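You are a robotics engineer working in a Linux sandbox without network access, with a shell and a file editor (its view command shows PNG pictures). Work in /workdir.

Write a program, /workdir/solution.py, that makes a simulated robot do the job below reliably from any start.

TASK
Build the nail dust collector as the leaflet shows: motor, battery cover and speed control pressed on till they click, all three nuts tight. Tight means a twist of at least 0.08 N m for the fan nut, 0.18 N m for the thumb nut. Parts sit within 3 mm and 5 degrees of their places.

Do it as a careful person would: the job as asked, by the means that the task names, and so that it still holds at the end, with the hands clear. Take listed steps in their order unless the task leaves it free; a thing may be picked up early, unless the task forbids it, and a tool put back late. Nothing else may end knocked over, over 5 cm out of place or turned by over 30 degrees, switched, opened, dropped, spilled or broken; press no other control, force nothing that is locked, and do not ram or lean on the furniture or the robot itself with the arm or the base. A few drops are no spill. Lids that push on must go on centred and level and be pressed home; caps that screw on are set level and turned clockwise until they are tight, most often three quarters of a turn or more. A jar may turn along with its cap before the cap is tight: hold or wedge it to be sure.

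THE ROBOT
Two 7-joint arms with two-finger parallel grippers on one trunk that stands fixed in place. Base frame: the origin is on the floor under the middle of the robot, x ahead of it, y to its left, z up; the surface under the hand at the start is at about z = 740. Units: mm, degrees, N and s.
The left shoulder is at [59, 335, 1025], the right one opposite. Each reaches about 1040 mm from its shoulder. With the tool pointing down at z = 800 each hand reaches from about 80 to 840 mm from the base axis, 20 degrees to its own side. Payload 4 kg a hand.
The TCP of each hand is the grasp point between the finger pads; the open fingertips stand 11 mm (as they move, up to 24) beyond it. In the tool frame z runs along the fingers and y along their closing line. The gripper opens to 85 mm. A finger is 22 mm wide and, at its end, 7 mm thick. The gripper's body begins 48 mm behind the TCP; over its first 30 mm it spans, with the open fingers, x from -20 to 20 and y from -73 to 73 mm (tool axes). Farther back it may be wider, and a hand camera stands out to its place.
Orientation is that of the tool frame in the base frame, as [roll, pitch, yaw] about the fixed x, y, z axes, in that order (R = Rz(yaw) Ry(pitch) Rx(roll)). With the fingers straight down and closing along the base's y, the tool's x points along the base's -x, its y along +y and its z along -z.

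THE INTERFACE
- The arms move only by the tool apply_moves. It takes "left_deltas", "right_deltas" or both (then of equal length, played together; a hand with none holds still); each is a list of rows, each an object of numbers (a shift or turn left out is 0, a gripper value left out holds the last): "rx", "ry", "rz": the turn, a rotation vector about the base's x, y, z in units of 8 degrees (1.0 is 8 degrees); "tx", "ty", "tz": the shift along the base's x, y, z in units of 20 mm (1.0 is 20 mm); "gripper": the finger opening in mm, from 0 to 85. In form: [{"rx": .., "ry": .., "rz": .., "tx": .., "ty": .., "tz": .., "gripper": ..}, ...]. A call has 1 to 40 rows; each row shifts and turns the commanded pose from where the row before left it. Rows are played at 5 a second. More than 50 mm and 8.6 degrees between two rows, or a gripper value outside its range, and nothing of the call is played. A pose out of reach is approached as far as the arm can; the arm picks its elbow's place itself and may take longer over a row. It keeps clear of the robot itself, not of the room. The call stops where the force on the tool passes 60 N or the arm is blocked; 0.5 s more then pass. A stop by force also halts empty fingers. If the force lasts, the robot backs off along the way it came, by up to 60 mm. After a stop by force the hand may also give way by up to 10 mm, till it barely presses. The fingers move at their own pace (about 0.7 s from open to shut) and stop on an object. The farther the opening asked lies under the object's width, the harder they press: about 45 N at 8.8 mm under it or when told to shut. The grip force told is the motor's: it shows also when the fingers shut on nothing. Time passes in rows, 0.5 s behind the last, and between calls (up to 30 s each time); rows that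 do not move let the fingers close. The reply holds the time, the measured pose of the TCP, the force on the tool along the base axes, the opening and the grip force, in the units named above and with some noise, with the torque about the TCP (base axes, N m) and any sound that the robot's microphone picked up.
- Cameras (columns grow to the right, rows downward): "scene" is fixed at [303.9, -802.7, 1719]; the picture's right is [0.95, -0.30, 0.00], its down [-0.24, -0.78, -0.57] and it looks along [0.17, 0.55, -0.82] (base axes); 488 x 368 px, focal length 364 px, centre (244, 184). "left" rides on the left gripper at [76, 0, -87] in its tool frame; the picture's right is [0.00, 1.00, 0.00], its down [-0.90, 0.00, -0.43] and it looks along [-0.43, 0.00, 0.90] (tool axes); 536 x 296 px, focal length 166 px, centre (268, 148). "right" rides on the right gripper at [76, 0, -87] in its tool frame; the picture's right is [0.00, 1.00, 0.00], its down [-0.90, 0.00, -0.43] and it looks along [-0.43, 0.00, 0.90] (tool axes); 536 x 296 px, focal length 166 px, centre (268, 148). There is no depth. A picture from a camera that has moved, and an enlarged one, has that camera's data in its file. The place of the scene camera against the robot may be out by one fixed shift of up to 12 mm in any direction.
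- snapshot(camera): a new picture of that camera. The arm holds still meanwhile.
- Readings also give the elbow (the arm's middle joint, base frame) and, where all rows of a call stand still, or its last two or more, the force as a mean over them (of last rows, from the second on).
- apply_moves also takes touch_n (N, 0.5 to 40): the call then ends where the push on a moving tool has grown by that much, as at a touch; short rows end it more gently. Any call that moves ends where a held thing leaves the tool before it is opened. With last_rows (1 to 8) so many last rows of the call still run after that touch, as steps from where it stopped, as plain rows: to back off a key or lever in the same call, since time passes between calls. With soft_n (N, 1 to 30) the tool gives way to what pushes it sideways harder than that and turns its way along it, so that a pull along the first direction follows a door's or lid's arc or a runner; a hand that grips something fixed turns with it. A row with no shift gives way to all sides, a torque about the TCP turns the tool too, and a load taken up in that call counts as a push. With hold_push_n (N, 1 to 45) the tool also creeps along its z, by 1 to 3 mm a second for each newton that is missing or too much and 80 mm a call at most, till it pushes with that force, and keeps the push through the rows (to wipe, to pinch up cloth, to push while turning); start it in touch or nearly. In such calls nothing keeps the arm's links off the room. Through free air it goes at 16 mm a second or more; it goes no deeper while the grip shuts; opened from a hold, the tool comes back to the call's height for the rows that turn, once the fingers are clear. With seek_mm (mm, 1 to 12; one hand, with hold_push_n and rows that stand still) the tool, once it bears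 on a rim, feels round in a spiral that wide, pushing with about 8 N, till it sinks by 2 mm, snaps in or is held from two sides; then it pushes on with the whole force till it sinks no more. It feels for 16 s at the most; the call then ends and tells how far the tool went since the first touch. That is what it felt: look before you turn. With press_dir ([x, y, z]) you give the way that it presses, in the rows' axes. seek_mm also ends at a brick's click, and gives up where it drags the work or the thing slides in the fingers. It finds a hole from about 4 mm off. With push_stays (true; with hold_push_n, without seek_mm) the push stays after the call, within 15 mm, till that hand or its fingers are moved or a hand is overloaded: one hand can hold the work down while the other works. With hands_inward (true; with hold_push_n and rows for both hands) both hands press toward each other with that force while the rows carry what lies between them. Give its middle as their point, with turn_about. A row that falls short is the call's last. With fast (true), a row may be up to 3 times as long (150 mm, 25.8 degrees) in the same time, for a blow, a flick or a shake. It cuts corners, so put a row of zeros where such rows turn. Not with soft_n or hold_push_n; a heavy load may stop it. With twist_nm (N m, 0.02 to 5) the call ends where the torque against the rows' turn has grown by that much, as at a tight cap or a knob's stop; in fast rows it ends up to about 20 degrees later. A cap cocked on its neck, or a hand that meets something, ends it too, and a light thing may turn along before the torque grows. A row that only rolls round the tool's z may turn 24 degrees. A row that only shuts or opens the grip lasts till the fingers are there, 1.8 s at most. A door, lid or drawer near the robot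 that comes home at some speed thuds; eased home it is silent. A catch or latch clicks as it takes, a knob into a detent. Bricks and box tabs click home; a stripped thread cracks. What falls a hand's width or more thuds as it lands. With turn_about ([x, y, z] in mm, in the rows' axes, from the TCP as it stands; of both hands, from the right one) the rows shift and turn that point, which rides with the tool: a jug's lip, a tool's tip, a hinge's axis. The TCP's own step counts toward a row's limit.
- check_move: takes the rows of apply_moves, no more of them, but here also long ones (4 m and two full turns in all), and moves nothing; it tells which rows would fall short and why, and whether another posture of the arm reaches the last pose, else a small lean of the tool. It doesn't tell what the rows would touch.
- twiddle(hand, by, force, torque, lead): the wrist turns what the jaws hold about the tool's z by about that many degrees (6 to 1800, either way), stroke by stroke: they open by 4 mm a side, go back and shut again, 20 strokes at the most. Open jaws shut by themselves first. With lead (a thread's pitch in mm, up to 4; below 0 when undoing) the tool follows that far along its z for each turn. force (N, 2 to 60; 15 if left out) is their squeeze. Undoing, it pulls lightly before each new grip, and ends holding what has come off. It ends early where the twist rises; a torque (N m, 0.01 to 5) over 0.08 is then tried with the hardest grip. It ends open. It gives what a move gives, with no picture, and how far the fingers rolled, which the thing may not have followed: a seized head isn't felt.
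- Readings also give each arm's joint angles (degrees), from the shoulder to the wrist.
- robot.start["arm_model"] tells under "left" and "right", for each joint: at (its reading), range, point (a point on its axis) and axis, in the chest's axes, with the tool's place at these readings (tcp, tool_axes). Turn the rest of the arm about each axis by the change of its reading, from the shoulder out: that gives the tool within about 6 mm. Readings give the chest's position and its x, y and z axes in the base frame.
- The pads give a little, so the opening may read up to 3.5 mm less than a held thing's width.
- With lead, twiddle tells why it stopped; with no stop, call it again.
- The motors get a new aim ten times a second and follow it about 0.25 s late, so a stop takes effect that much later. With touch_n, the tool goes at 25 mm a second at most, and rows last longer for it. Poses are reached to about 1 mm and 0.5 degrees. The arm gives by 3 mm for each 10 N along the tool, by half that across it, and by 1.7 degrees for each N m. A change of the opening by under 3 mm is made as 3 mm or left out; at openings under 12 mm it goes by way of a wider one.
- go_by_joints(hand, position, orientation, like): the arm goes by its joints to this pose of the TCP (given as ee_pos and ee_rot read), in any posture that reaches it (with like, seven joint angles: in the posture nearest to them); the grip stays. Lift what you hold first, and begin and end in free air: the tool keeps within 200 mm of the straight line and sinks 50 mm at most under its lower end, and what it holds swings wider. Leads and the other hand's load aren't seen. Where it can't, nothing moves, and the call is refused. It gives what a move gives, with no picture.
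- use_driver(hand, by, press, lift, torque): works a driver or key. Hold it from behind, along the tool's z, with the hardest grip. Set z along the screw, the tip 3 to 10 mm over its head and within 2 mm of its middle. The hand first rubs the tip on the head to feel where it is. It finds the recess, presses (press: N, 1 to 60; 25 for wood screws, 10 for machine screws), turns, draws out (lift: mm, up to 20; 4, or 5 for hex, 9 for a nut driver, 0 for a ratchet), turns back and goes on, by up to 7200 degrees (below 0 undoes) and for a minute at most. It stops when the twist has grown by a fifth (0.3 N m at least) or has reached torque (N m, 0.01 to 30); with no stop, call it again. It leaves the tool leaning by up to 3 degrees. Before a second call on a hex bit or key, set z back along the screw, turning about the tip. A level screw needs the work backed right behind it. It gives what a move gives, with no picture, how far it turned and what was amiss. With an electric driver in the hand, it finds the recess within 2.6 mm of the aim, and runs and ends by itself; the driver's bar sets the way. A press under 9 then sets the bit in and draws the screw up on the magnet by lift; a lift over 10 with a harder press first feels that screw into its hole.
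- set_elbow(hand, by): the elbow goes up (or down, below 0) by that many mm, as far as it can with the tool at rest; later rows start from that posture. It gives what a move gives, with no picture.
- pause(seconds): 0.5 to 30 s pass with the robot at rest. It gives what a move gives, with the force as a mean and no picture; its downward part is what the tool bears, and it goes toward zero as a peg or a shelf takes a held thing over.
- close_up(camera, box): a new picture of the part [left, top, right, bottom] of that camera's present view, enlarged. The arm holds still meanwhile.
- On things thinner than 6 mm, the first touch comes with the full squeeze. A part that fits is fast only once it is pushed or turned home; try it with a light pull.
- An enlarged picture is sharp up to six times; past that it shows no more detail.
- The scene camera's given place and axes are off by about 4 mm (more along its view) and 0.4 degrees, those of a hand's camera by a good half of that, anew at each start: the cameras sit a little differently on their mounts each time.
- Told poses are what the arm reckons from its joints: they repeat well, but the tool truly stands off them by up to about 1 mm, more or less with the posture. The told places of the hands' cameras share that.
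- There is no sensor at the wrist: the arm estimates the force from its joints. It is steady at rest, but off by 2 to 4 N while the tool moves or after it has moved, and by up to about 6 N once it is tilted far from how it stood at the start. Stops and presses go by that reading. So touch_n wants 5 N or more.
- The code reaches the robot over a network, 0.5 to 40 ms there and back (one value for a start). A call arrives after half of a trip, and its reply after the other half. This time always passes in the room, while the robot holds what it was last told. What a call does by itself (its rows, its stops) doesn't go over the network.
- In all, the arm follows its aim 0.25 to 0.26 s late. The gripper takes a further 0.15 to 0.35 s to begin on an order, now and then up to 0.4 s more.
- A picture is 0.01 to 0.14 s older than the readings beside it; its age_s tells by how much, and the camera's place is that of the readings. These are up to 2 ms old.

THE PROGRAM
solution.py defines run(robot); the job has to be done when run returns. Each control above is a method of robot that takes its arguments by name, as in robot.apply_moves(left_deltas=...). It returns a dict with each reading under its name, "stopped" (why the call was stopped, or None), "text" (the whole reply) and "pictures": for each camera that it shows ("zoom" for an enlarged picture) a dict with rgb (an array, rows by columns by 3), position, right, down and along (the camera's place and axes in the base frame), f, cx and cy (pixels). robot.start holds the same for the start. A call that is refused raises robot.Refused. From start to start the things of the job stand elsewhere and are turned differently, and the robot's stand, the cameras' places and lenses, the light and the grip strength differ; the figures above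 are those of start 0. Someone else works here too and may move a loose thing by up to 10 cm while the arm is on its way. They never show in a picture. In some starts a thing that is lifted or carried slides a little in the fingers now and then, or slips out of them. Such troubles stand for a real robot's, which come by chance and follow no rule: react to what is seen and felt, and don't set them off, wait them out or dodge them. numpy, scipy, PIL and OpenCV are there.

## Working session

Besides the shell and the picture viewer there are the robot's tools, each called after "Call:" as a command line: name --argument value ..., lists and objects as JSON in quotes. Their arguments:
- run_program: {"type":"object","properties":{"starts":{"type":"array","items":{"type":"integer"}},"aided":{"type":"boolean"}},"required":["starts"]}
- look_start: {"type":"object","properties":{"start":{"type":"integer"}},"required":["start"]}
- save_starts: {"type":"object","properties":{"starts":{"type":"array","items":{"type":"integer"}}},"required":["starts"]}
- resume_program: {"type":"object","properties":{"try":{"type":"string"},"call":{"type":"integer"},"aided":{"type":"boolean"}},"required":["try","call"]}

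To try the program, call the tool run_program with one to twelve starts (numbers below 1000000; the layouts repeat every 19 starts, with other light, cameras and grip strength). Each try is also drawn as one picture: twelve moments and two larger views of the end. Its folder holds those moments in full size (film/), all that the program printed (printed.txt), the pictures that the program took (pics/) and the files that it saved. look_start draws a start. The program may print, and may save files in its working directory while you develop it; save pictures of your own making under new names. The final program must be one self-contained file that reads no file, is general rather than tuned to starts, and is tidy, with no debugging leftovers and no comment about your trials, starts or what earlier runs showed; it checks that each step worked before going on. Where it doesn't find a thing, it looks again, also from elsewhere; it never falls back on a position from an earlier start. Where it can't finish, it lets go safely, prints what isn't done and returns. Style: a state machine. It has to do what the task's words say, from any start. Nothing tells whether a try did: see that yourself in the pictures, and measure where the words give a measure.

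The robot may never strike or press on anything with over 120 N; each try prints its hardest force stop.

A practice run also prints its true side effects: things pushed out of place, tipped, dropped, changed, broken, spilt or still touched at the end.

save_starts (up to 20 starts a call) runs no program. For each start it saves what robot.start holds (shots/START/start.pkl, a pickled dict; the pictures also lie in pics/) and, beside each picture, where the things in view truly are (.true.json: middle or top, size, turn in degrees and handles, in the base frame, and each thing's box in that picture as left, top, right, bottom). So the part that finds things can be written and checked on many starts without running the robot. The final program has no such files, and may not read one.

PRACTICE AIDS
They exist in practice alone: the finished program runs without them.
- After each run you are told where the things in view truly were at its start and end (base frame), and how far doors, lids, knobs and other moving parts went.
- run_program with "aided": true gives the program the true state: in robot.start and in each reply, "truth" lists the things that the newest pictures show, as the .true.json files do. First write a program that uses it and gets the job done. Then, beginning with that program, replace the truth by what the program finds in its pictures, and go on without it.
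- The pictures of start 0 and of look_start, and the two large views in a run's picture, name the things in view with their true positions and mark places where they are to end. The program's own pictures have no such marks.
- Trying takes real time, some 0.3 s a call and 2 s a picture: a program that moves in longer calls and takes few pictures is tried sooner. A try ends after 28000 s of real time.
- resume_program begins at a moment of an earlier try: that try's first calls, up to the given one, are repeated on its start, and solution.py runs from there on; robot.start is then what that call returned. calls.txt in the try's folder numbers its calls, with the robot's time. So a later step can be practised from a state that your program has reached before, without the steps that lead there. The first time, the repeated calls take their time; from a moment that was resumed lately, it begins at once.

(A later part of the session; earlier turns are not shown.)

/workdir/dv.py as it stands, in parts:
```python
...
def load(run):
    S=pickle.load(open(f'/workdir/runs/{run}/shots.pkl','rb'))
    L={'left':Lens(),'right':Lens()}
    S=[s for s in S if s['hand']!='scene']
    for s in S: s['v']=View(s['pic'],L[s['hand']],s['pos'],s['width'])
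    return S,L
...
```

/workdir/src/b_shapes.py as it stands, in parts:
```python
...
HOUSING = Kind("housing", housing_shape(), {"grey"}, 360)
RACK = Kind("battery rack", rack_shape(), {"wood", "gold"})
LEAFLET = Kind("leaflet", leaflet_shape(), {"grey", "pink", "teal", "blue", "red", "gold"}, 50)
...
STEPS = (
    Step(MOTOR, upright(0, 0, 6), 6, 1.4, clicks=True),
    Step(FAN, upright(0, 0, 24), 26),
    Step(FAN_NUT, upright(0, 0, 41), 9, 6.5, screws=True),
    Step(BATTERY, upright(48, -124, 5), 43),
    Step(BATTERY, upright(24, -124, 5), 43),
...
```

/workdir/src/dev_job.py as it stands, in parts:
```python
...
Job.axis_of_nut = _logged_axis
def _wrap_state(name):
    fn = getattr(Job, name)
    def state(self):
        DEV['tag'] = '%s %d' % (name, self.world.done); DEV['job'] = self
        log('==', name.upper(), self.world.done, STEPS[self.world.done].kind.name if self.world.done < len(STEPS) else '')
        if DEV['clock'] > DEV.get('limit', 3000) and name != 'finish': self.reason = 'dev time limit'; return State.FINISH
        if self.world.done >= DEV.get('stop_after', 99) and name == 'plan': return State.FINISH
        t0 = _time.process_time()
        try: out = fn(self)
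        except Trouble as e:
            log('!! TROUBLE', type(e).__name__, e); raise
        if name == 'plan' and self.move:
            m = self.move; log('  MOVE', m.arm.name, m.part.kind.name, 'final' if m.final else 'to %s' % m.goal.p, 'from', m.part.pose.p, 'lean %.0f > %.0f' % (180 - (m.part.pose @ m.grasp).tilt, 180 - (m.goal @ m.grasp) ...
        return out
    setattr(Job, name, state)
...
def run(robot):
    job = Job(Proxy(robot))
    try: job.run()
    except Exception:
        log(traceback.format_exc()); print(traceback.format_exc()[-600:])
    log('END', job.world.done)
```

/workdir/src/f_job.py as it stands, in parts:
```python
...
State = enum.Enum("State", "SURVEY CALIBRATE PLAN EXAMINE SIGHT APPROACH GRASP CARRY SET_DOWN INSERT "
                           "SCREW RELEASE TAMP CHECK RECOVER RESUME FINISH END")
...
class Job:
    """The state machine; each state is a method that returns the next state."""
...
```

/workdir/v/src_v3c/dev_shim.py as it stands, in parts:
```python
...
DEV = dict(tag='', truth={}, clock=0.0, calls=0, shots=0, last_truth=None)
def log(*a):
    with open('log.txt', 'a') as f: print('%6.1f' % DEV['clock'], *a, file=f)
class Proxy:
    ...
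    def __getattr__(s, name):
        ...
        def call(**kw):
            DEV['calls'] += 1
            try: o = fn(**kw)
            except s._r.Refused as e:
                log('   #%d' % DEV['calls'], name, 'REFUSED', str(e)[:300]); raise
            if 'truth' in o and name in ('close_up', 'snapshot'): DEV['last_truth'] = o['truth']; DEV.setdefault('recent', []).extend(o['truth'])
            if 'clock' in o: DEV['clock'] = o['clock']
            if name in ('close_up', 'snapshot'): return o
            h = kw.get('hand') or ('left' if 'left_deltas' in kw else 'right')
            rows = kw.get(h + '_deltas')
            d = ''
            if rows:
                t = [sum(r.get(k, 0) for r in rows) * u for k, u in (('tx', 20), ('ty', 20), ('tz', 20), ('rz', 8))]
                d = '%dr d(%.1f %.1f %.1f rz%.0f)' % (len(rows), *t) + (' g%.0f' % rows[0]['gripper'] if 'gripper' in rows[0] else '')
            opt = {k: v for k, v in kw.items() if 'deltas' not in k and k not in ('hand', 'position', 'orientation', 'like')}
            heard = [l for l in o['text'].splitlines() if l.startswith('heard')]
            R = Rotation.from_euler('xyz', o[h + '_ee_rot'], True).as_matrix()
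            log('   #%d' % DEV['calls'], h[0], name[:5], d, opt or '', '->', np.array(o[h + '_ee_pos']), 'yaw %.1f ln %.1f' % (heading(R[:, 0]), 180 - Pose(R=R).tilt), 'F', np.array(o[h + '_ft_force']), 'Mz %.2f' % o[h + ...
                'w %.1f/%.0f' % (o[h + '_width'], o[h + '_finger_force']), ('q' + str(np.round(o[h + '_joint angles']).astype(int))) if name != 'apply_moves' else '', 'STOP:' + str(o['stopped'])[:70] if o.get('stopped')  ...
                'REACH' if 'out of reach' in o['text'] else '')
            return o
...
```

```bash
cd /workdir
python3 - <<'E'
p='/workdir/src/dev_job.py'
s=open(p).read()
s=s.replace("""def _wrap_state(name):""","""_KINDS = {k.name: k for k in [HOUSING, RACK, LEAFLET] + [s.kind for s in STEPS]}
class _Dump(pickle.Pickler):
    def persistent_id(self, o):
        if isinstance(o, Kind): return 'k' + o.name
        if isinstance(o, Shape): return 's' + next(n for n, k in _KINDS.items() if k.shape is o)
        if isinstance(o, Proxy): return 'robot'
        if isinstance(o, View): return 'view'
    def reducer_override(self, o):
        if isinstance(o, type) and o.__name__ in globals() and globals()[o.__name__] is o and o.__module__ == Job.__module__: return (eval, ('__import__("builtins")._DEVG["%s"]' % o.__name__,))
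        return NotImplemented
def load_job(run, call, robot=None):
    import builtins; builtins._DEVG = globals()
    class Load(pickle.Unpickler):
        def persistent_load(self, i): return robot if i == 'robot' else None if i == 'view' else _KINDS[i[1:]] if i[0] == 'k' else _KINDS[i[1:]].shape
    found = None
    with open('/workdir/runs/%s/jobs.pks' % run, 'rb') as f:
        while True:
            try: n, name, blob = pickle.load(f)
            except EOFError: break
            if n == call and (found is None or not DEV.get('first')): found = name, blob
    import io; job = Load(io.BytesIO(found[1])).load(); job.views = []
    return job, found[0]
def _save_job(job, name):
    import io; b = io.BytesIO(); _Dump(b).dump(job)
    with open('jobs.pks', 'ab') as f: pickle.dump((DEV['calls'], name, b.getvalue()), f)
def _wrap_state(name):""")
s=s.replace("""        log('==', name.upper(),""","""        _save_job(self, name)
        log('==', name.upper(), '@%d' % DEV['calls'],""")
s=s.replace("""    job = Job(Proxy(robot))
    try: job.run()""","""    if 'resume' in DEV:
        job, name = load_job(*DEV['resume'], Proxy(robot)); DEV['calls'] = DEV['resume'][1]
        job.survey = lambda: (job.__dict__.pop('survey'), State[name.upper()])[1]
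    else: job = Job(Proxy(robot))
    try: job.run()""")
open(p,'w').write(s)
p='/workdir/src/dev_shim.py'
s=open(p).read()
s=s.replace("""if name != 'apply_moves' else ''""","""if name != 'apply_moves' or DEV.get('joints') else ''""")
open(p,'w').write(s)
E
grep -n "== SCREW" runs/029_start32/log.txt | head -2; awk '$1>830 && $1<836' runs/029_start32/log.txt | cut -c1-150; grep -n -E "^ *(4[4-9][0-9]) " runs/029_start32/calls.txt | head -0; sed -n '1,3p' runs/029_start32/calls.txt | cut -c1-200; grep -E "83[45]\.[0-9]" runs/029_start32/calls.txt | cut -c1-160; cat src/dev_exp.py
```

```text
526: 835.0 == SCREW 2 fan nut
891:1342.2 == SCREW 2 fan nut
 830.4    #479 l apply 14r d(0.1 -0.7 -66.0 rz0) {'touch_n': 10} -> [540.  -16.9 830.7] yaw 108.1 ln 0.0 F [-0.2 -0.8 -0.5] Mz 0.10 w 26.0/40   
 831.5    #480 l apply 3r d(0.0 0.0 0.0 rz0)  -> [540.  -17.1 831.4] yaw 108.1 ln 0.0 F [-0.1 -0.8 -0.4] Mz 0.10 w 26.0/41   
 831.5   FIT inhand fan nut v94 sup 0.92 seen 0.55 d [0.23, -0.04, 0.19] [-0.0, -0.5, 0.0] at [539.9 -16.5 806.1] yaw 123.1 | truth-fit [0.1, 0.5, 0.4
 831.5   FIT inhand fan nut v94 sup 0.92 seen 0.55 d [0.35, -0.04, 0.49] [-0.0, -1.5, -0.0] at [540.  -16.8 805.8] yaw 123.1 | truth-fit [0.0, 0.8, 0.
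 831.5   SLIDE fan nut False [0.23, -0.04, 0.19] [-0.0, -0.5, 0.0]
 832.5    #482 l apply 2r d(0.2 0.4 -8.0 rz0) {'touch_n': 10} -> [539.7 -16.7 823. ] yaw 108.1 ln 0.0 F [-0.5 -0.4 -0.4] Mz 0.21 w 26.0/41   
 833.2    #483 l apply 1r d(0.2 -0.0 -4.0 rz0) {'touch_n': 10} -> [540.2 -16.9 819.2] yaw 108.1 ln 0.0 F [-0.3 -1.4 -2.1] Mz 0.03 w 26.0/41   
 835.0    #484 l apply 8r d(0.0 0.0 -18.5 rz0) {'touch_n': 7} -> [540.5 -16.8 812.5] yaw 108.2 ln 0.1 F [-1.2 -0.7 -2. ] Mz 0.17 w 25.6/40  STOP:stopp
 835.0 == SCREW 2 fan nut
 835.7    #485 l apply 1r d(-0.7 0.5 -2.5 rz0)  -> [540.4 -16.8 812.5] yaw 108.2 ln 0.2 F [-0.2 -1.1  0.6] Mz 0.17 w 25.6/40   
1 6.2 s go_by_joints
2 10.6 s go_by_joints
3 15.6 s go_by_joints
483 835.0 s apply_moves
484 835.7 s apply_moves


def run(robot):
    r = Proxy(robot); ear = Ear(); hand = DEV.get('hand') or min(HANDS, key=lambda h: robot.start[h + '_ee_pos'][2]); arm = Arm(r, hand, ear); ear.latched = False
    def truth(tag):
        o = r.snapshot(camera=hand)
        log('TRUTH', tag, [(t['name'], t['centre'], t['foot_top_z'], t['tilt']) for t in o['truth'] if t['name'] in ('fan motor', 'collector housing')], [l for l in o['text'].splitlines() if 'heard' in l])
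    truth('touch')
    arm.let_go(42); arm.settle(); truth('open')
    top = arm.pose.p[2] - fingertip(36) - 8 + 18 + fingertip(14)
    arm.line(arm.command.at_height(top + 8), step=10); arm.grip(14); truth('shut')
    arm.line(arm.command.at_height(top - 6), step=2.5, touch=6)
    d = unit(-UP - 0.35 * rot_z(arm.kinematics.azimuth(arm.pose.p))[:, 0])
    for f in (14, 20, 26, 32, 38, 45):
        arm._play([STILL] * 6, arm.command, hold_push_n=f, press_dir=d.tolist())
    truth('tamped'); arm._play([STILL] * 7, arm.command, hold_push_n=3, press_dir=d.tolist()); truth('relaxed')
    arm.line(arm.command.raised(20), step=5); truth('end')
```

```bash
cd /workdir && ls && ls src runs | head -80 && wc -l src/*.py && cat build.sh
```

```text
build.sh
devfit.py
dv.py
fith.py
last.sh
lg.sh
lib0.py
mkdrops.py
mont.py
pics
runs
sh.py
shd.py
shots
showstarts.py
solution.py
src
start0
t1.py
t_cal.py
t_cal2.py
t_cal3.py
t_col.py
t_dark.py
t_det.py
t_det2.py
t_det3.py
t_ex.py
t_fk.py
t_lint.py
t_p2.py
t_parts.py
t_plan.py
t_slide.py
t_t2.py
t_t3.py
t_t4.py
t_tune.py
t_v.py
v
runs:
001_start0
003_start0
004_start0
005_start0
006_start2
007_start2
008_start2
009_start2
010_start2
011_start2
012_start2
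013_start2
014_start2
015_start2
016_start2
017_start2
018_start2
019_start2
020_start0
020_start14
020_start17
020_start4
020_start5
020_start7
021_start15
021_start16
021_start3
021_start8
021_start9
022_start0
022_start13
022_start14
022_start17
022_start3
022_start4
022_start5
022_start9
023_start1
023_start10
023_start11
023_start2
023_start6
023_start7
024_start7
025_start7
026_start1
026_start10
026_start11
026_start2
026_start4
026_start5
026_start6
026_start7
027_start0
027_start12
027_start13
027_start14
027_start15
027_start16
027_start18
027_start3
027_start8
027_start9
028_start19
028_start22
028_start23
028_start27
028_start28
028_start31
028_start32
028_start33
028_start34
028_start35
028_start36
028_start37
029_start0
029_start28
029_start32
029_start33
   189 src/a_core.py
   199 src/a_geometry.py
   404 src/b_shapes.py
   176 src/c2_detect.py
   123 src/c3_examine.py
   210 src/c_vision.py
   191 src/d_arm.py
    79 src/dev_bot.py
    26 src/dev_drop.py
    17 src/dev_exp.py
   120 src/dev_job.py
    24 src/dev_put.py
    50 src/dev_shim.py
    23 src/dev_standin.py
     7 src/dev_truth.py
   325 src/e_plan.py
   523 src/f_job.py
  2686 total
#!/bin/bash
# build.sh dev|standin|final [extra python line]
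cd /workdir/src
CORE="a_geometry.py b_shapes.py c_vision.py"
[ -f c2_detect.py ] && [ $1 != standin ] && CORE="$CORE c2_detect.py c3_examine.py"
CORE="$CORE d_arm.py e_plan.py f_job.py"
case $1 in
 final) cat $CORE > ../solution.py;;
 dev) cat $CORE dev_truth.py dev_shim.py dev_job.py > ../solution.py;;
 drop) cat $CORE dev_truth.py dev_shim.py dev_job.py dev_drop.py > ../solution.py;;
 exp) cat $CORE dev_truth.py dev_shim.py dev_exp.py > ../solution.py;;
esac
[ -n "$2" ] && echo "$2" >> ../solution.py
cd ..; python3 -c "import ast;ast.parse(open('solution.py').read())" && python3 -c "import solution" && wc -l solution.py; python3 -m pyflakes solution.py 2>/dev/null; true
```

```bash
cd /workdir && cat src/d_arm.py
```

```text
# ----------------------------------------------------------------------------
# One arm
# ----------------------------------------------------------------------------

class Trouble(Exception):
    """Something did not go as planned; the step has to be taken up anew."""


class Slipped(Trouble):
    """The part has left the fingers."""


class Refusal(Trouble):
    """The robot would not play a move."""


STILL = {"tx": 0.0}
GIVE = 0.5  # how far the hand gives way for each newton that it bears


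class Ear:
    """Follows by their sounds whether the catches hold."""

    def __init__(self):
        self.latched = True

    def listen(self, text):
        for row in text.splitlines():
            for word in row.replace(",", " ").split() if row.startswith("heard:") else ():
                self.latched = {"snap": True, "pop": False}.get(word, self.latched)


class Arm:
    """Moves one arm and keeps its readings and its commanded pose."""

    def __init__(self, robot, name, ear):
        self.robot, self.name, self.ear = robot, name, ear
        self.kinematics = Kinematics(robot.start, name)
        self.lens = Lens()
        self.held_width = None
        self.settled = True
        self._read(robot.start)
        self.command = self.pose

    def _read(self, reply):
        def reading(key):
            return reply[f"{self.name}_{key}"]
        self.pose = Pose(reading("ee_pos"), Rotation.from_euler("xyz", reading("ee_rot"), True).as_matrix())
        self.joints = vec(*reading("joint angles"))
        self.force = float(reading("ft_force")[2])
        self.opening = float(reading("width"))
        self.stopped = str(reply.get("stopped") or "")
        self.text = reply["text"]
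        self.ear.listen(self.text)

    def _call(self, control, goal, **arguments):
        try:
            self._read(control(**arguments))
        except self.robot.Refused as refusal:
            raise Refusal(f"a move was refused: {refusal}") from refusal
        self.settled = False
        fell_short = "out of reach" in self.text
        self.command = self.pose if self.stopped or fell_short else goal
        if self.held_width and ("left the tool" in self.stopped or self.opening < self.held_width - 3):
            self.held_width = None
            raise Slipped("the part slipped out of the fingers")
        if "limit" in self.stopped or "blocked" in self.stopped:
            raise Trouble("the hand ran into something")
        if fell_short and norm(self.pose.p - goal.p) > 3:
            raise Trouble("a pose was out of reach")

    def _play(self, rows, goal, **options):
        self._call(self.robot.apply_moves, goal, **{f"{self.name}_deltas": rows}, **options)

    def line(self, goal, step=35.0, opening=None, touch=None):
        """A straight move of `step` mm a row; True if it ended at a touch."""
        start = self.command
        shift, turn = goal.p - start.p, to_rotvec(goal.R @ start.R.T)
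        count = int(np.clip(math.ceil(max(norm(shift) / step, norm(turn) / 6)), 1, 40))
        row = dict(zip(("tx", "ty", "tz", "rx", "ry", "rz"),
                       map(float, [*(shift / count / 20), *(turn / count / 8)])))
        if opening is not None:
            row["gripper"] = float(opening)
        self._play([row] * count, goal, **({"touch_n": touch} if touch else {}))
        if "on the row's line" in self.text:
            part = float((self.pose.p - start.p) @ shift / max(shift @ shift, 1e-9))
            self.command = Pose(start.p + shift * part, from_rotvec(turn * part) @ start.R)
        return bool(self.stopped)

    def lower(self, goal, opening=None):
        """Goes down gently to a pose on the way to which nothing should be met."""
        if self.line(goal, step=5, opening=opening, touch=10):
            raise Trouble("the hand met something on its way down")

    def creep(self, goal):
        """A short way down that also takes out half of what the hand stands off its commanded pose."""
        self.lower(goal.shifted((self.command.p - self.pose.p) * vec(0.5, 0.5, 0)))

    def jump(self, goal):
        """Goes through free air to the goal, leaning if it has to: by the joints, or else straight."""
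        goal = self.kinematics.within_reach(goal)
        if goal is None:
            raise Trouble("a pose was out of reach")
        *between, last = self.kinematics.path(self.joints, self.kinematics.nearest(goal, self.joints))
        try:
            for tool, q in [(self.kinematics.tool(q), q) for q in between] + [(goal, last)]:
                angles = Rotation.from_matrix(tool.R).as_euler("xyz", True)
                self._call(self.robot.go_by_joints, tool, hand=self.name, position=tool.p.tolist(),
                           orientation=angles.tolist(), like=q.tolist())
        except Refusal:
            self.line(goal, step=25)

    def glide(self, goal):
        """Goes straight through free air to the goal, leaning if it has to."""
        self.line(self.kinematics.within_reach(goal) or goal, step=25)

    def rise(self, height):
        """Goes straight up to at least that height."""
        if self.command.p[2] < height - 2:
            self.glide(self.command.at_height(height))

    def grip(self, opening):
        self.held_width = None
        self._play([{"gripper": float(np.clip(opening, 0, 85))}, STILL], self.command)

    def hold(self, width):
        """Shuts the fingers firmly on a thing of that width."""
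        self.grip(width - 10)
        if not max(width - 4.5, 2.5) < self.opening < width + 2.5:
            raise Trouble("the fingers did not close on the part")
        self.held_width = self.opening

    def let_go(self, opening):
        """Takes the load off the hand where it stands and opens the fingers."""
        self.held_width = None
        self.line(self.command.shifted(self.bearing * (self.command.p[2] - self.pose.p[2])))
        self.grip(opening)

    @property
    def bearing(self):
        """The way to drive the hand for a straight push; the arm gives outward under its load."""
        return -UP - 0.33 * rot_z(self.kinematics.azimuth(self.pose.p))[:, 0]

    def push(self, force):
        """Bears straight down with that force for a while."""
        self._play([STILL] * 7, self.command, hold_push_n=force, press_dir=unit(self.bearing).tolist())
        depth = self.command.p[2] - self.pose.p[2] + GIVE * max(self.force, 0.0)
        self.command = self.command.shifted(self.bearing * depth)

    def roll(self, degrees, sink=0.0, step=24.0, twist=None):
        """Turns clockwise while sinking by that much; returns how far it turned."""
        start, count = self.command, math.ceil(abs(degrees) / step)
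        row = {"rz": -degrees / count / 8, "tz": -sink / count / 20}
        goal = Pose(start.p - UP * sink, rot_z(-degrees) @ start.R)
        self._play([row] * count, goal, **({"twist_nm": twist} if twist else {}))
        if not self.stopped:
            return degrees
        return degrees / 2 + wrap(start.yaw - self.pose.yaw - degrees / 2)

    def settle(self):
        """Lets the arm come to rest."""
        if not self.settled:
            self._play([STILL] * 3, self.command)
            self.settled = True

    def picture(self, box):
        self.settle()
        reply = self.robot.close_up(camera=self.name, box=[float(v) for v in box])
        self.ear.listen(reply["text"])
        return reply["pictures"]["zoom"]

    def look(self, points, margin=6.0):
        """An enlarged view of these points and that much around them."""
        self.settle()
        local = (self.pose @ CAMERA).inverse()(points)
        depth = np.maximum(local[:, 2:], 20.0)
        pixels = np.clip(CAMERA_SIZE / 2 + CAMERA_F * local[:, :2] / depth, 0, CAMERA_SIZE)
        low, high = pixels.min(0), pixels.max(0)
        share = ((high - low + 2 * margin * CAMERA_F / np.median(depth)) / CAMERA_SIZE).max()
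        half = CAMERA_SIZE * np.clip(share, 1 / 6, 1) / 2
        middle = np.clip((low + high) / 2, half, CAMERA_SIZE - half)
        picture = self.picture([*(middle - half), *(middle + half)])
        return View(picture, self.lens, self.pose.p, self.opening)

    def overview(self):
        """A sharp view of all that lies beyond the fingers, put together from four."""
        tiles = [[self.picture([x, y, x + 180, y + 99]) for x in (88, 268)] for y in (0, 99)]
        whole = dict(tiles[0][0], rgb=np.vstack([np.hstack([t["rgb"] for t in row]) for row in tiles]))
        return View(whole, self.lens, self.pose.p, self.opening)
```

```bash
cd /workdir && cat src/f_job.py
```

```text
# ----------------------------------------------------------------------------
# The job
# ----------------------------------------------------------------------------

State = enum.Enum("State", "SURVEY CALIBRATE PLAN EXAMINE SIGHT APPROACH GRASP CARRY SET_DOWN INSERT "
                           "SCREW RELEASE TAMP CHECK RECOVER RESUME FINISH END")

SURVEY_HEIGHT = TABLE + 430
STATIONS = ((420, 250), (730, 200), (730, -400), (420, -400))
MORE_STATIONS = ((600, -620), (330, -80), (760, -100), (600, 420), (840, -420), (300, -600), (840, 200))
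MOST_TRIES = 40


def ring_search():
    """Level offsets to try, from the middle outward."""
    return [np.zeros(3), *level(np.vstack([ring(0.9, 6), ring(1.8, 10)]), 0)]


class Job:
    """The state machine; each state is a method that returns the next state."""

    def __init__(self, robot):
        self.ear = Ear()
        self.arms = [Arm(robot, name, self.ear) for name in HANDS]
        self.world = World()
        self.views = []
        self.move = None
        self.first_seat = None
        self.thread_left = 0.0
        self.tries = 0
        self.reason = "too many tries"

    def run(self):
        state = State.SURVEY
        while state is not State.END and self.tries < MOST_TRIES + 12:
            try:
                state = getattr(self, state.name.lower())()
            except (Trouble, ValueError, cv2.error) as trouble:
                print(f"{state.name.lower()}: {trouble}")
                if isinstance(trouble, Slipped):
                    self.move.part.pose = self.arm.pose @ self.move.grasp.inverse()
                self.tries += 1
                self.reason, state = str(trouble), State.RECOVER
        left = [step.kind.name for step in STEPS[self.world.done:]]
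        print(f"Not done: {', '.join(left)} ({self.reason})." if left else "The dust collector is built.")

    # Moving about ------------------------------------------------------------

    def held(self):
        """The part in the hand, brought to its present pose, or None."""
        if not self.arm.held_width:
            return None
        self.move.part.pose = self.arm.pose @ self.move.grasp.inverse()
        return self.move.part

    def goal(self):
        """Where the part of the present move is to go."""
        return self.world.housing.pose @ self.move.goal if self.move.final else self.move.goal

    def safe_height(self, *tools):
        """The height at which the hand, turned like these poses, passes over all things with what it holds."""
        part, hang = self.held(), 25.0
        for tool in tools if part else ():
            hang = max(hang, tool.p[2] - Body(part.shape, tool @ self.move.grasp.inverse()).bottom)
        return self.world.ceiling(but=part) + hang

    def travel(self, arm, goal):
        """Takes a hand to above the goal: over all things, and round the leaflet."""
        height = self.safe_height(arm.command, goal)
        over = goal.at_height(max(goal.p[2], height))
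        leaflet = self.world.first(LEAFLET)
        front = leaflet.pose.p[0] - 10 if leaflet else math.inf

        def in_front(pose):
            beyond = pose.p[0] - front - max(pose.p[2] - height, 0)
            return pose.shifted(vec(-beyond, 0, 0)) if beyond > 5 else pose

        arm.rise(height)
        if in_front(arm.command) is not arm.command:
            arm.glide(in_front(arm.command))
        arm.jump(in_front(over))
        if in_front(over) is not over:
            arm.glide(over)

    def park(self, arm):
        berth = Pose((300, math.copysign(480, arm.kinematics.shoulder[1]), TABLE + 260), tool_down(0))
        if norm(arm.command.p - berth.p) > 20:
            self.travel(arm, berth)

    def employ(self, arm):
        """Makes way for this arm."""
        for other in self.arms:
            if other is not arm:
                self.park(other)
        self.arm = arm

    def employ_nearest(self, point):
        self.employ(min(self.arms, key=lambda arm: norm((arm.kinematics.shoulder[:2] - point[:2]))))

    def put_back(self):
        """Changes the present move to one that sets the part down on a free spot."""
        move = self.move
        as_held = [(0.0, move.grasp, resting(move.part.kind, move.goal.R))]
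        instead = plan_set_down(self.world, self.arm, self.held(), as_held, lambda pose: 0.0)
        if instead is None:
            raise Trouble(f"there was no room to set the {move.part.kind.name} down")
        self.move = instead
        return State.CARRY

    def take_as_flipped(self):
        """Notes that the held part is on its head."""
        move, flip = self.move, self.move.part.kind.flip
        grasp = flip @ move.grasp
        move.grasp = Grasp(grasp.p, grasp.R, move.grasp.width)
        move.goal, self.first_seat, move.part.fallen = move.goal @ flip, self.first_seat @ flip, True

    def press_home(self):
        """Bears down ever harder till the catch takes."""
        arm = self.arm
        for force in (20, 28, 36, 45):
            if not self.ear.latched:
                arm.push(force)
        for _ in range(4):
            if not self.ear.latched and arm.force < 52:
                arm.line(arm.command.shifted(arm.bearing * 1.5))
                arm.settle()
        arm.push(3)
        if not self.ear.latched:
            raise Trouble(f"there was no click under the {self.world.step.kind.name}")

    # Looking -----------------------------------------------------------------

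    def view_from(self, spot):
        """Takes a view of the table from high above a spot, by the nearer hand."""
        self.employ_nearest(spot)
        R = tool_down(0, 11)
        self.travel(self.arm, Pose(vec(*spot, SURVEY_HEIGHT) - R @ CAMERA.p, R))
        self.views.append(self.arm.overview())
        if self.world.calibrated:
            self.world.review(self.views[-1])

    def look_round(self, point):
        """Takes stock of what lies about a point under the hand."""
        view = self.arm.look(level(ring(170, 8, point[:2]), TABLE))
        self.world.review(view, self.held())
        self.world.discover([view], SURE)

    def locate(self, thing, play):
        """Fits a thing that should be under the hand, within that play of its pose."""
        view = self.arm.look(thing.cloud, max(play[:3]) + 4)
        self.held()
        return view, fit([view], thing, self.world.things(but=thing), play)

    def locate_housing(self):
        """Makes sure of the housing's pose from above it, unless too much of it is hidden."""
        housing = self.world.housing
        _, found = self.locate(housing, housing.play(8, 3))
        if found.seen > 0.25 and found.support < 0.5:
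            self.world.lose(housing)
            raise Trouble("the housing was not where it had been")
        if found.seen > 0.25:
            housing.pose = found.pose

    def seat_in_hand(self, searching):
        """The pose in the tool frame at which the held part is seen; far from the expected one if clearly so."""
        self.arm.settle()
        part, tool = self.held(), self.arm.pose
        view = self.arm.look(part.cloud[np.linalg.norm(part.cloud - tool.p, axis=1) < 95], 10)
        if searching:
            part = Thing(part.kind, tool @ self.first_seat)
        found = fit([view], part, [], (1.2, 0.6, 1.2, 0, 2, 0), tool)
        far = fit([view], part, [], (9, 0.6, 9, 0, 16, 0), tool) if searching else found
        return tool.inverse() @ (far if far.support > found.support + 0.1 else found).pose

    def follow_slide(self):
        """Corrects the grasp if the part has slid in the fingers; returns by how much it has turned."""
        seat, grasp = self.seat_in_hand(True), self.move.grasp
        slide = seat @ self.first_seat.inverse()
        turn = norm(to_rotvec(slide.R))
        if turn < 2.5:
            slide = Pose(slide.p * (np.abs(slide.p) > 1.5))
        if norm(slide.p) > 2.3 or turn >= 2.5:
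            print(f"the {self.move.part.kind.name} has slid in the fingers")
            corrected = grasp @ slide.inverse()
            grasp.p, grasp.R, self.first_seat = corrected.p, orthonormal(corrected.R), seat
        return turn

    def axis_of_nut(self, foot):
        """Rolls the open hand back by half a turn and finds the nut from both sides, so that the errors cancel."""
        nut, points = self.move.part, []
        for turn in (0, -180):
            if turn:
                self.arm.roll(turn)
            nut.pose = self.goal().at_height(foot)
            _, found = self.locate(nut, nut.play(2, 0))
            points += [found.pose.p] if found.support > 0.5 else []
        return np.mean(points, 0) if len(points) == 2 else None

    # States ------------------------------------------------------------------

    def survey(self):
        """Looks for what is lacking: where it was last, then all over the table."""
        world, self.views = self.world, []
        needed = (HOUSING, world.step.kind) if world.calibrated else (HOUSING,)
        if world.calibrated and world.lost_at is not None:
            self.view_from(world.lost_at[:2])
            world.discover(self.views, SURE)
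            if not world.lacking():
                return State.PLAN
        for spots in [STATIONS] + [[spot] for spot in MORE_STATIONS]:
            for spot in spots:
                self.view_from(spot)
            world.discover(self.views, SURE)
            world.discover(self.views, LIKELY)
            world.lost_at = None
            if world.calibrated and world.housing:
                world.guess(self.views)
            if all(map(world.first, needed)):
                return State.PLAN if world.calibrated else State.CALIBRATE
        kind = next(kind for kind in needed if not world.first(kind))
        world.known, world.dismissed = [], []
        self.tries += MOST_TRIES // 2
        raise Trouble(f"the {kind.name} was not found")

    def calibrate(self):
        """Each hand looks at the housing from three sides to learn how its camera sits."""
        world, housing = self.world, self.world.housing
        centre = housing.pose(vec(-25, -35, 40))
        for arm in sorted(self.arms, key=lambda arm: arm is not self.arm):
            self.employ(arm)
            views, arm.lens.mount = [], CAMERA
            for turn in (-120, 0, 120):
                R = tool_down(arm.kinematics.azimuth(centre) + turn)
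                tool = Pose(centre + UP * 150 - 15 * R[:, 0], R)
                self.travel(arm, arm.kinematics.within_reach(tool, centre) or tool)
                views.append(arm.look(housing.cloud, 16))
            found = calibrate(views, housing, world.things(but=housing))
            if found.support < 0.55:
                arm.lens.mount = CAMERA
                world.dismiss(housing)
                raise Trouble("the housing looked different from different sides")
            housing.pose = found.pose
        world.calibrated = True
        world.discover(self.views, SURE)
        world.area = ConvexHull(np.vstack([t.cloud[:, :2] for t in world.known if t.kind is not LEAFLET]))
        world.discover(self.views, LIKELY)
        return State.PLAN

    def plan(self):
        """Chooses the next move for the present step."""
        world, self.move = self.world, None
        self.tries += 1
        if world.done == len(STEPS) or self.tries > MOST_TRIES:
            return State.FINISH
        if world.lost_at is not None or not (world.calibrated and world.housing and world.first(world.step.kind)):
            return State.SURVEY
        if any(part.in_doubt for part in world.loose):
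            return State.EXAMINE
        self.move = plan_move(world, self.arms, self.arm)
        if self.move is None:
            world.lose(world.first(world.step.kind))
            raise Trouble(f"there was no room to take the {world.step.kind.name}")
        self.employ(self.move.arm)
        blocks_view = self.move.final and self.move.part.shape.radius > 60
        return State.SIGHT if blocks_view else State.APPROACH

    def examine(self):
        """Looks from three sides at a part that may have fallen, to tell how it lies."""
        world, views = self.world, []
        part = next(part for part in world.loose if part.in_doubt)
        self.employ_nearest(part.middle)
        self.arm.grip(85)
        for tool in vantages(world, self.arm, part):
            self.travel(self.arm, tool)
            views.append(self.arm.look(part.middle + level(ring(part.shape.radius, 8), 0), 30))
        found = make_out(views, part, world.things(but=part)) if views else None
        if found is None:
            world.dismiss(part)
            raise Trouble(f"what seemed to be the {part.kind.name} could not be made out")
        part.in_doubt, part.pose = norm(found.middle - part.middle) > 30, found.pose
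        return State.PLAN

    def sight(self):
        """Looks at the place before a part that would hide it is in the hand."""
        self.travel(self.arm, self.goal() @ self.move.grasp)
        self.locate_housing()
        return State.APPROACH

    def approach(self):
        """Goes over the part and makes sure that it and its neighbours are still there."""
        part, before = self.move.part, set(self.world.known)
        self.travel(self.arm, part.pose @ self.move.grasp)
        self.look_round(part.pose.p)
        return State.GRASP if set(self.world.known) == before else State.PLAN

    def grasp(self):
        """Looks closely at the part and at what stands near the fingers' way, and takes it."""
        world, arm, part, grasp = self.world, self.arm, self.move.part, self.move.grasp
        hand = Body(hand_shape(grasp.opening), part.pose @ grasp)
        closing = hand.pose.R[:, 1]
        away = (UP - closing * closing[2]) / (1 - closing[2] ** 2)
        clear = part.top + 8 - hand.bottom
        arm.lower(hand.pose.shifted(away * (clear + 15)), grasp.opening)
        for thing in [t for t in world.loose if t is not part and hand.gap([t]) < 8] + [part]:
            view, found = self.locate(thing, thing.play(6, 7))
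            if found.seen > 0.2 and found.support > 0.35:
                thing.pose = found.pose
            elif found.seen > 0.2 and thing is part:
                world.lose(part)
                raise Trouble(f"the {part.kind.name} was not where it had been seen")
        if part.kind is BATTERY and part.fallen and shows_minus(view, part):
            part.pose = part.pose @ BATTERY.flip
            return State.PLAN
        tool = part.pose @ grasp
        if room_for(arm, tool, grasp.opening, world.things(but=part)) < 0.5:
            return State.PLAN
        arm.lower(tool.shifted(away * clear))
        arm.lower(tool)
        arm.hold(grasp.width)
        grasp.p = grasp(tool.inverse()(arm.pose.p) * vec(1, 0, 1))
        self.first_seat = self.seat_in_hand(False)
        arm.line(arm.command.raised(clear), step=12)
        return State.CARRY

    def carry(self):
        """Takes the part to above its goal; a nut arrives wound back for its first stroke."""
        world, arm, move = self.world, self.arm, self.move
        wind = STROKE / 2 if move.final and world.step.screws else 0.0
        self.travel(arm, self.goal() @ upright(0, 0, 0, -wind) @ move.grasp)
        if wind:
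            arm.roll(-wind)
        if move.final:
            self.locate_housing()
            return State.INSERT
        self.look_round(move.goal.p)
        hand = Body(hand_shape(move.grasp.opening), move.goal @ move.grasp)
        if min(body.gap(world.things(but=move.part)) for body in (hand, Body(move.part.shape, move.goal))) < 2:
            raise Trouble("the spot on the table was taken")
        return State.SET_DOWN

    def set_down(self):
        """Rests the part on the table by feel and lets go of it."""
        world, arm, move = self.world, self.arm, self.move
        world.shunned.append(Thing(move.part.kind, move.goal))
        arm.line((move.goal @ move.grasp).raised(85), step=25)
        arm.lower((move.goal @ move.grasp).raised(22))
        self.follow_slide()
        tool = move.goal @ move.grasp
        arm.creep(tool.raised(10))
        arm.line(arm.command.raised(-18), step=2, touch=6)
        if abs(arm.pose.p[2] - tool.p[2]) > 6:
            raise Trouble("the part did not come down on the table")
        arm.let_go(move.grasp.opening)
        world.shunned.pop()
        move.part.pose, move.part.in_doubt = move.goal, move.part.fallen
        arm.line(arm.command.raised(70), step=12)
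        return State.PLAN

    def insert(self):
        """Lowers the part till it bears; where that is on a rim, it tries again beside."""
        arm, step = self.arm, self.world.step
        arm.lower((self.goal() @ self.move.grasp).raised(step.entry + 16))
        if self.follow_slide() >= 2.5:
            return self.put_back()
        seat = self.goal() @ self.move.grasp
        self.ear.latched, self.thread_left = not step.clicks, step.rest
        for offset in ring_search():
            tool = seat.shifted(offset)
            arm.creep(tool.raised(step.entry + 8))
            arm.creep(tool.raised(step.entry + 4))
            if step.sinks:
                arm.line(arm.command.raised(-4), step=2, touch=6)
                return State.RELEASE
            if not arm.line(arm.command.at_height(tool.p[2] + step.rest - 12), step=2.5, touch=7):
                raise Trouble("the part met nothing where it should rest")
            if step.rest + 3 < arm.pose.p[2] - seat.p[2] < step.entry - 4:
                arm.push(14)
            if step.screws and arm.pose.p[2] - seat.p[2] < step.rest - 3.5:
                self.take_as_flipped()
                raise Trouble(f"the {step.kind.name} found no thread")
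            if arm.pose.p[2] - seat.p[2] < step.rest + min(3, (step.entry - step.rest) / 2):
                return State.SCREW if step.screws else State.RELEASE
            arm.line(arm.command.at_height(tool.p[2] + step.entry + 12), step=10)
        if step.kind is FAN_NUT and self.move.part.fallen:
            self.take_as_flipped()
        raise Trouble(f"the {step.kind.name} did not go in")

    def screw(self):
        """Turns the nut stroke by stroke till its twist has stopped the hand three times running."""
        arm, move = self.arm, self.move
        move.placed = True
        start, turns, stops = arm.command.at_height(arm.pose.p[2]), 0.0, 0
        shallow = move.grasp.p[2] - move.part.kind.tips - fingertip(move.grasp.width)
        thread = self.thread_left
        for stroke in range(30):
            brisk = turns < thread - 2.3
            arm.line(start.raised(self.thread_left - thread).shifted(arm.bearing * 5 * GIVE))
            went = arm.roll(STROKE, STROKE / 360, *((24, 0.45) if brisk else (8, 0.28)))
            turns += went / 360
            self.thread_left = max(thread - turns, 0.01)
            stops = 0 if not arm.stopped else stops + 1 if went < 40 else 1
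            if stops >= (3 if turns > thread - 1.2 else 5):
                self.thread_left = 0.0
                return State.RELEASE
            if turns > thread + 3:
                break
            arm.let_go(move.grasp.width + 8)
            if stroke == 0 and went > 180:
                axis, went = self.axis_of_nut(self.goal().p[2] + self.thread_left), went - 180
                start = start if axis is None else Pose((*axis[:2], start.p[2]), start.R)
            arm.roll(-went)
            if not self.ear.latched:
                self.tries += 1
                return State.RELEASE
            if shallow > 1.5:
                start, shallow = start.raised(-shallow), 0.0
            arm.line(start.raised(self.thread_left - thread))
            arm.hold(move.grasp.width)
        raise Trouble(f"the {move.part.kind.name} did not get tight")

    def release(self):
        """Lets go of the part in its place and draws the fingers off it."""
        arm, step, move = self.arm, self.world.step, self.move
        move.placed = True
        if arm.force > 9:
            arm.push(3)
        arm.let_go(move.grasp.opening - 6 * (not step.sinks))
        move.part.pose = self.goal()
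        arm.line(arm.command.at_height(move.part.top + step.rest + fingertip(0) + 8), step=10)
        if step.clicks or step.sinks or not self.ear.latched:
            return State.TAMP
        return State.RESUME if step.screws and self.thread_left else State.CHECK

    def tamp(self):
        """Presses on the part with the fingertips till it is down and latched."""
        arm, step = self.arm, self.world.step
        opening, height = step.kind.shoulder
        unscrewed = self.thread_left * step.screws
        down = self.goal().p[2] + unscrewed + height + fingertip(opening)
        arm.grip(opening)
        arm.line(arm.command.at_height(down - 6), step=2.5, touch=6)
        if not self.ear.latched:
            self.press_home()
        if step.clicks or arm.pose.p[2] > down + 2:
            arm.push(15)
            arm.push(3)
        high = arm.pose.p[2] - down
        arm.line(arm.command.at_height(self.move.part.top + fingertip(0) + 25), step=10)
        arm.grip(60)
        if abs(high) > 3:
            raise Trouble(f"the {step.kind.name} did not go down")
        return State.RESUME if unscrewed else State.CHECK

    def check(self):
        """Looks whether the part sits in its place."""
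        world, part = self.world, self.move.part
        self.arm.rise(self.safe_height())
        self.locate_housing()
        part.pose = self.goal()
        _, found = self.locate(part, part.play(5, 8))
        if found.support < 0.3:
            raise Trouble(f"the {part.kind.name} was not seen in its place")
        print(f"the {part.kind.name} is in")
        world.known.remove(part)
        world.done += 1
        self.tries = 0
        return State.PLAN

    def recover(self):
        """Gets the hand clear after a trouble, and puts back what it still holds."""
        arm, move = self.arm, self.move
        if arm.held_width and self.tries > MOST_TRIES + 6:
            arm.line(arm.command.at_height(TABLE), step=5, touch=6)
            arm.let_go(move.grasp.opening)
        low = arm.held_width and arm.pose.p[2] < self.safe_height() - 25
        if arm.held_width and move.placed or low and arm.line(arm.command.raised(45), step=5, touch=10):
            arm.let_go(move.grasp.opening - 6)
        if arm.held_width:
            return self.put_back()
        if move and arm.opening > move.grasp.width - 5:
            arm.grip(max(arm.opening, move.grasp.opening - 6))
        arm.rise(self.safe_height())
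        at_place = move and move.final and self.world.housing and norm((arm.pose.p - self.goal().p)[:2]) < 25
        if at_place and self.tries < MOST_TRIES:
            return State.RESUME
        if move:
            self.world.lose(move.part)
        return State.PLAN

    def resume(self):
        """Looks whether the part has stayed at its place, and takes up its fastening again."""
        arm, step, move = self.arm, self.world.step, self.move
        arm.grip(move.grasp.opening)
        self.travel(arm, self.goal() @ upright(0, 0, 0, -STROKE / 2 * step.screws) @ move.grasp)
        if step.screws:
            arm.roll(-STROKE / 2)
        self.locate_housing()
        move.part.pose = self.goal().raised(step.rest / 2)
        _, found = self.locate(move.part, (0.3, 0.3, step.rest / 2 + 1, 0, 0, step.kind.turn / 2 * step.kind.round))
        if found.support < 0.5 or norm((found.pose.p - self.goal().p)[:2]) > 2.5:
            self.world.lose(move.part)
            return State.PLAN
        self.thread_left = float(np.clip(found.pose.p[2] - self.goal().p[2], 0.01, step.rest))
        self.ear.latched &= move.placed or not step.clicks
        move.part.pose, move.placed = self.goal(), True
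        if not step.screws:
            arm.lower((self.goal() @ move.grasp).at_height(move.part.top + step.rest + fingertip(0) + 8))
            return State.TAMP
        arm.lower((self.goal() @ move.grasp).raised(self.thread_left))
        arm.hold(move.grasp.width)
        return State.SCREW

    def finish(self):
        for arm in self.arms:
            self.park(arm)
        return State.END


def run(robot):
    Job(robot).run()
```

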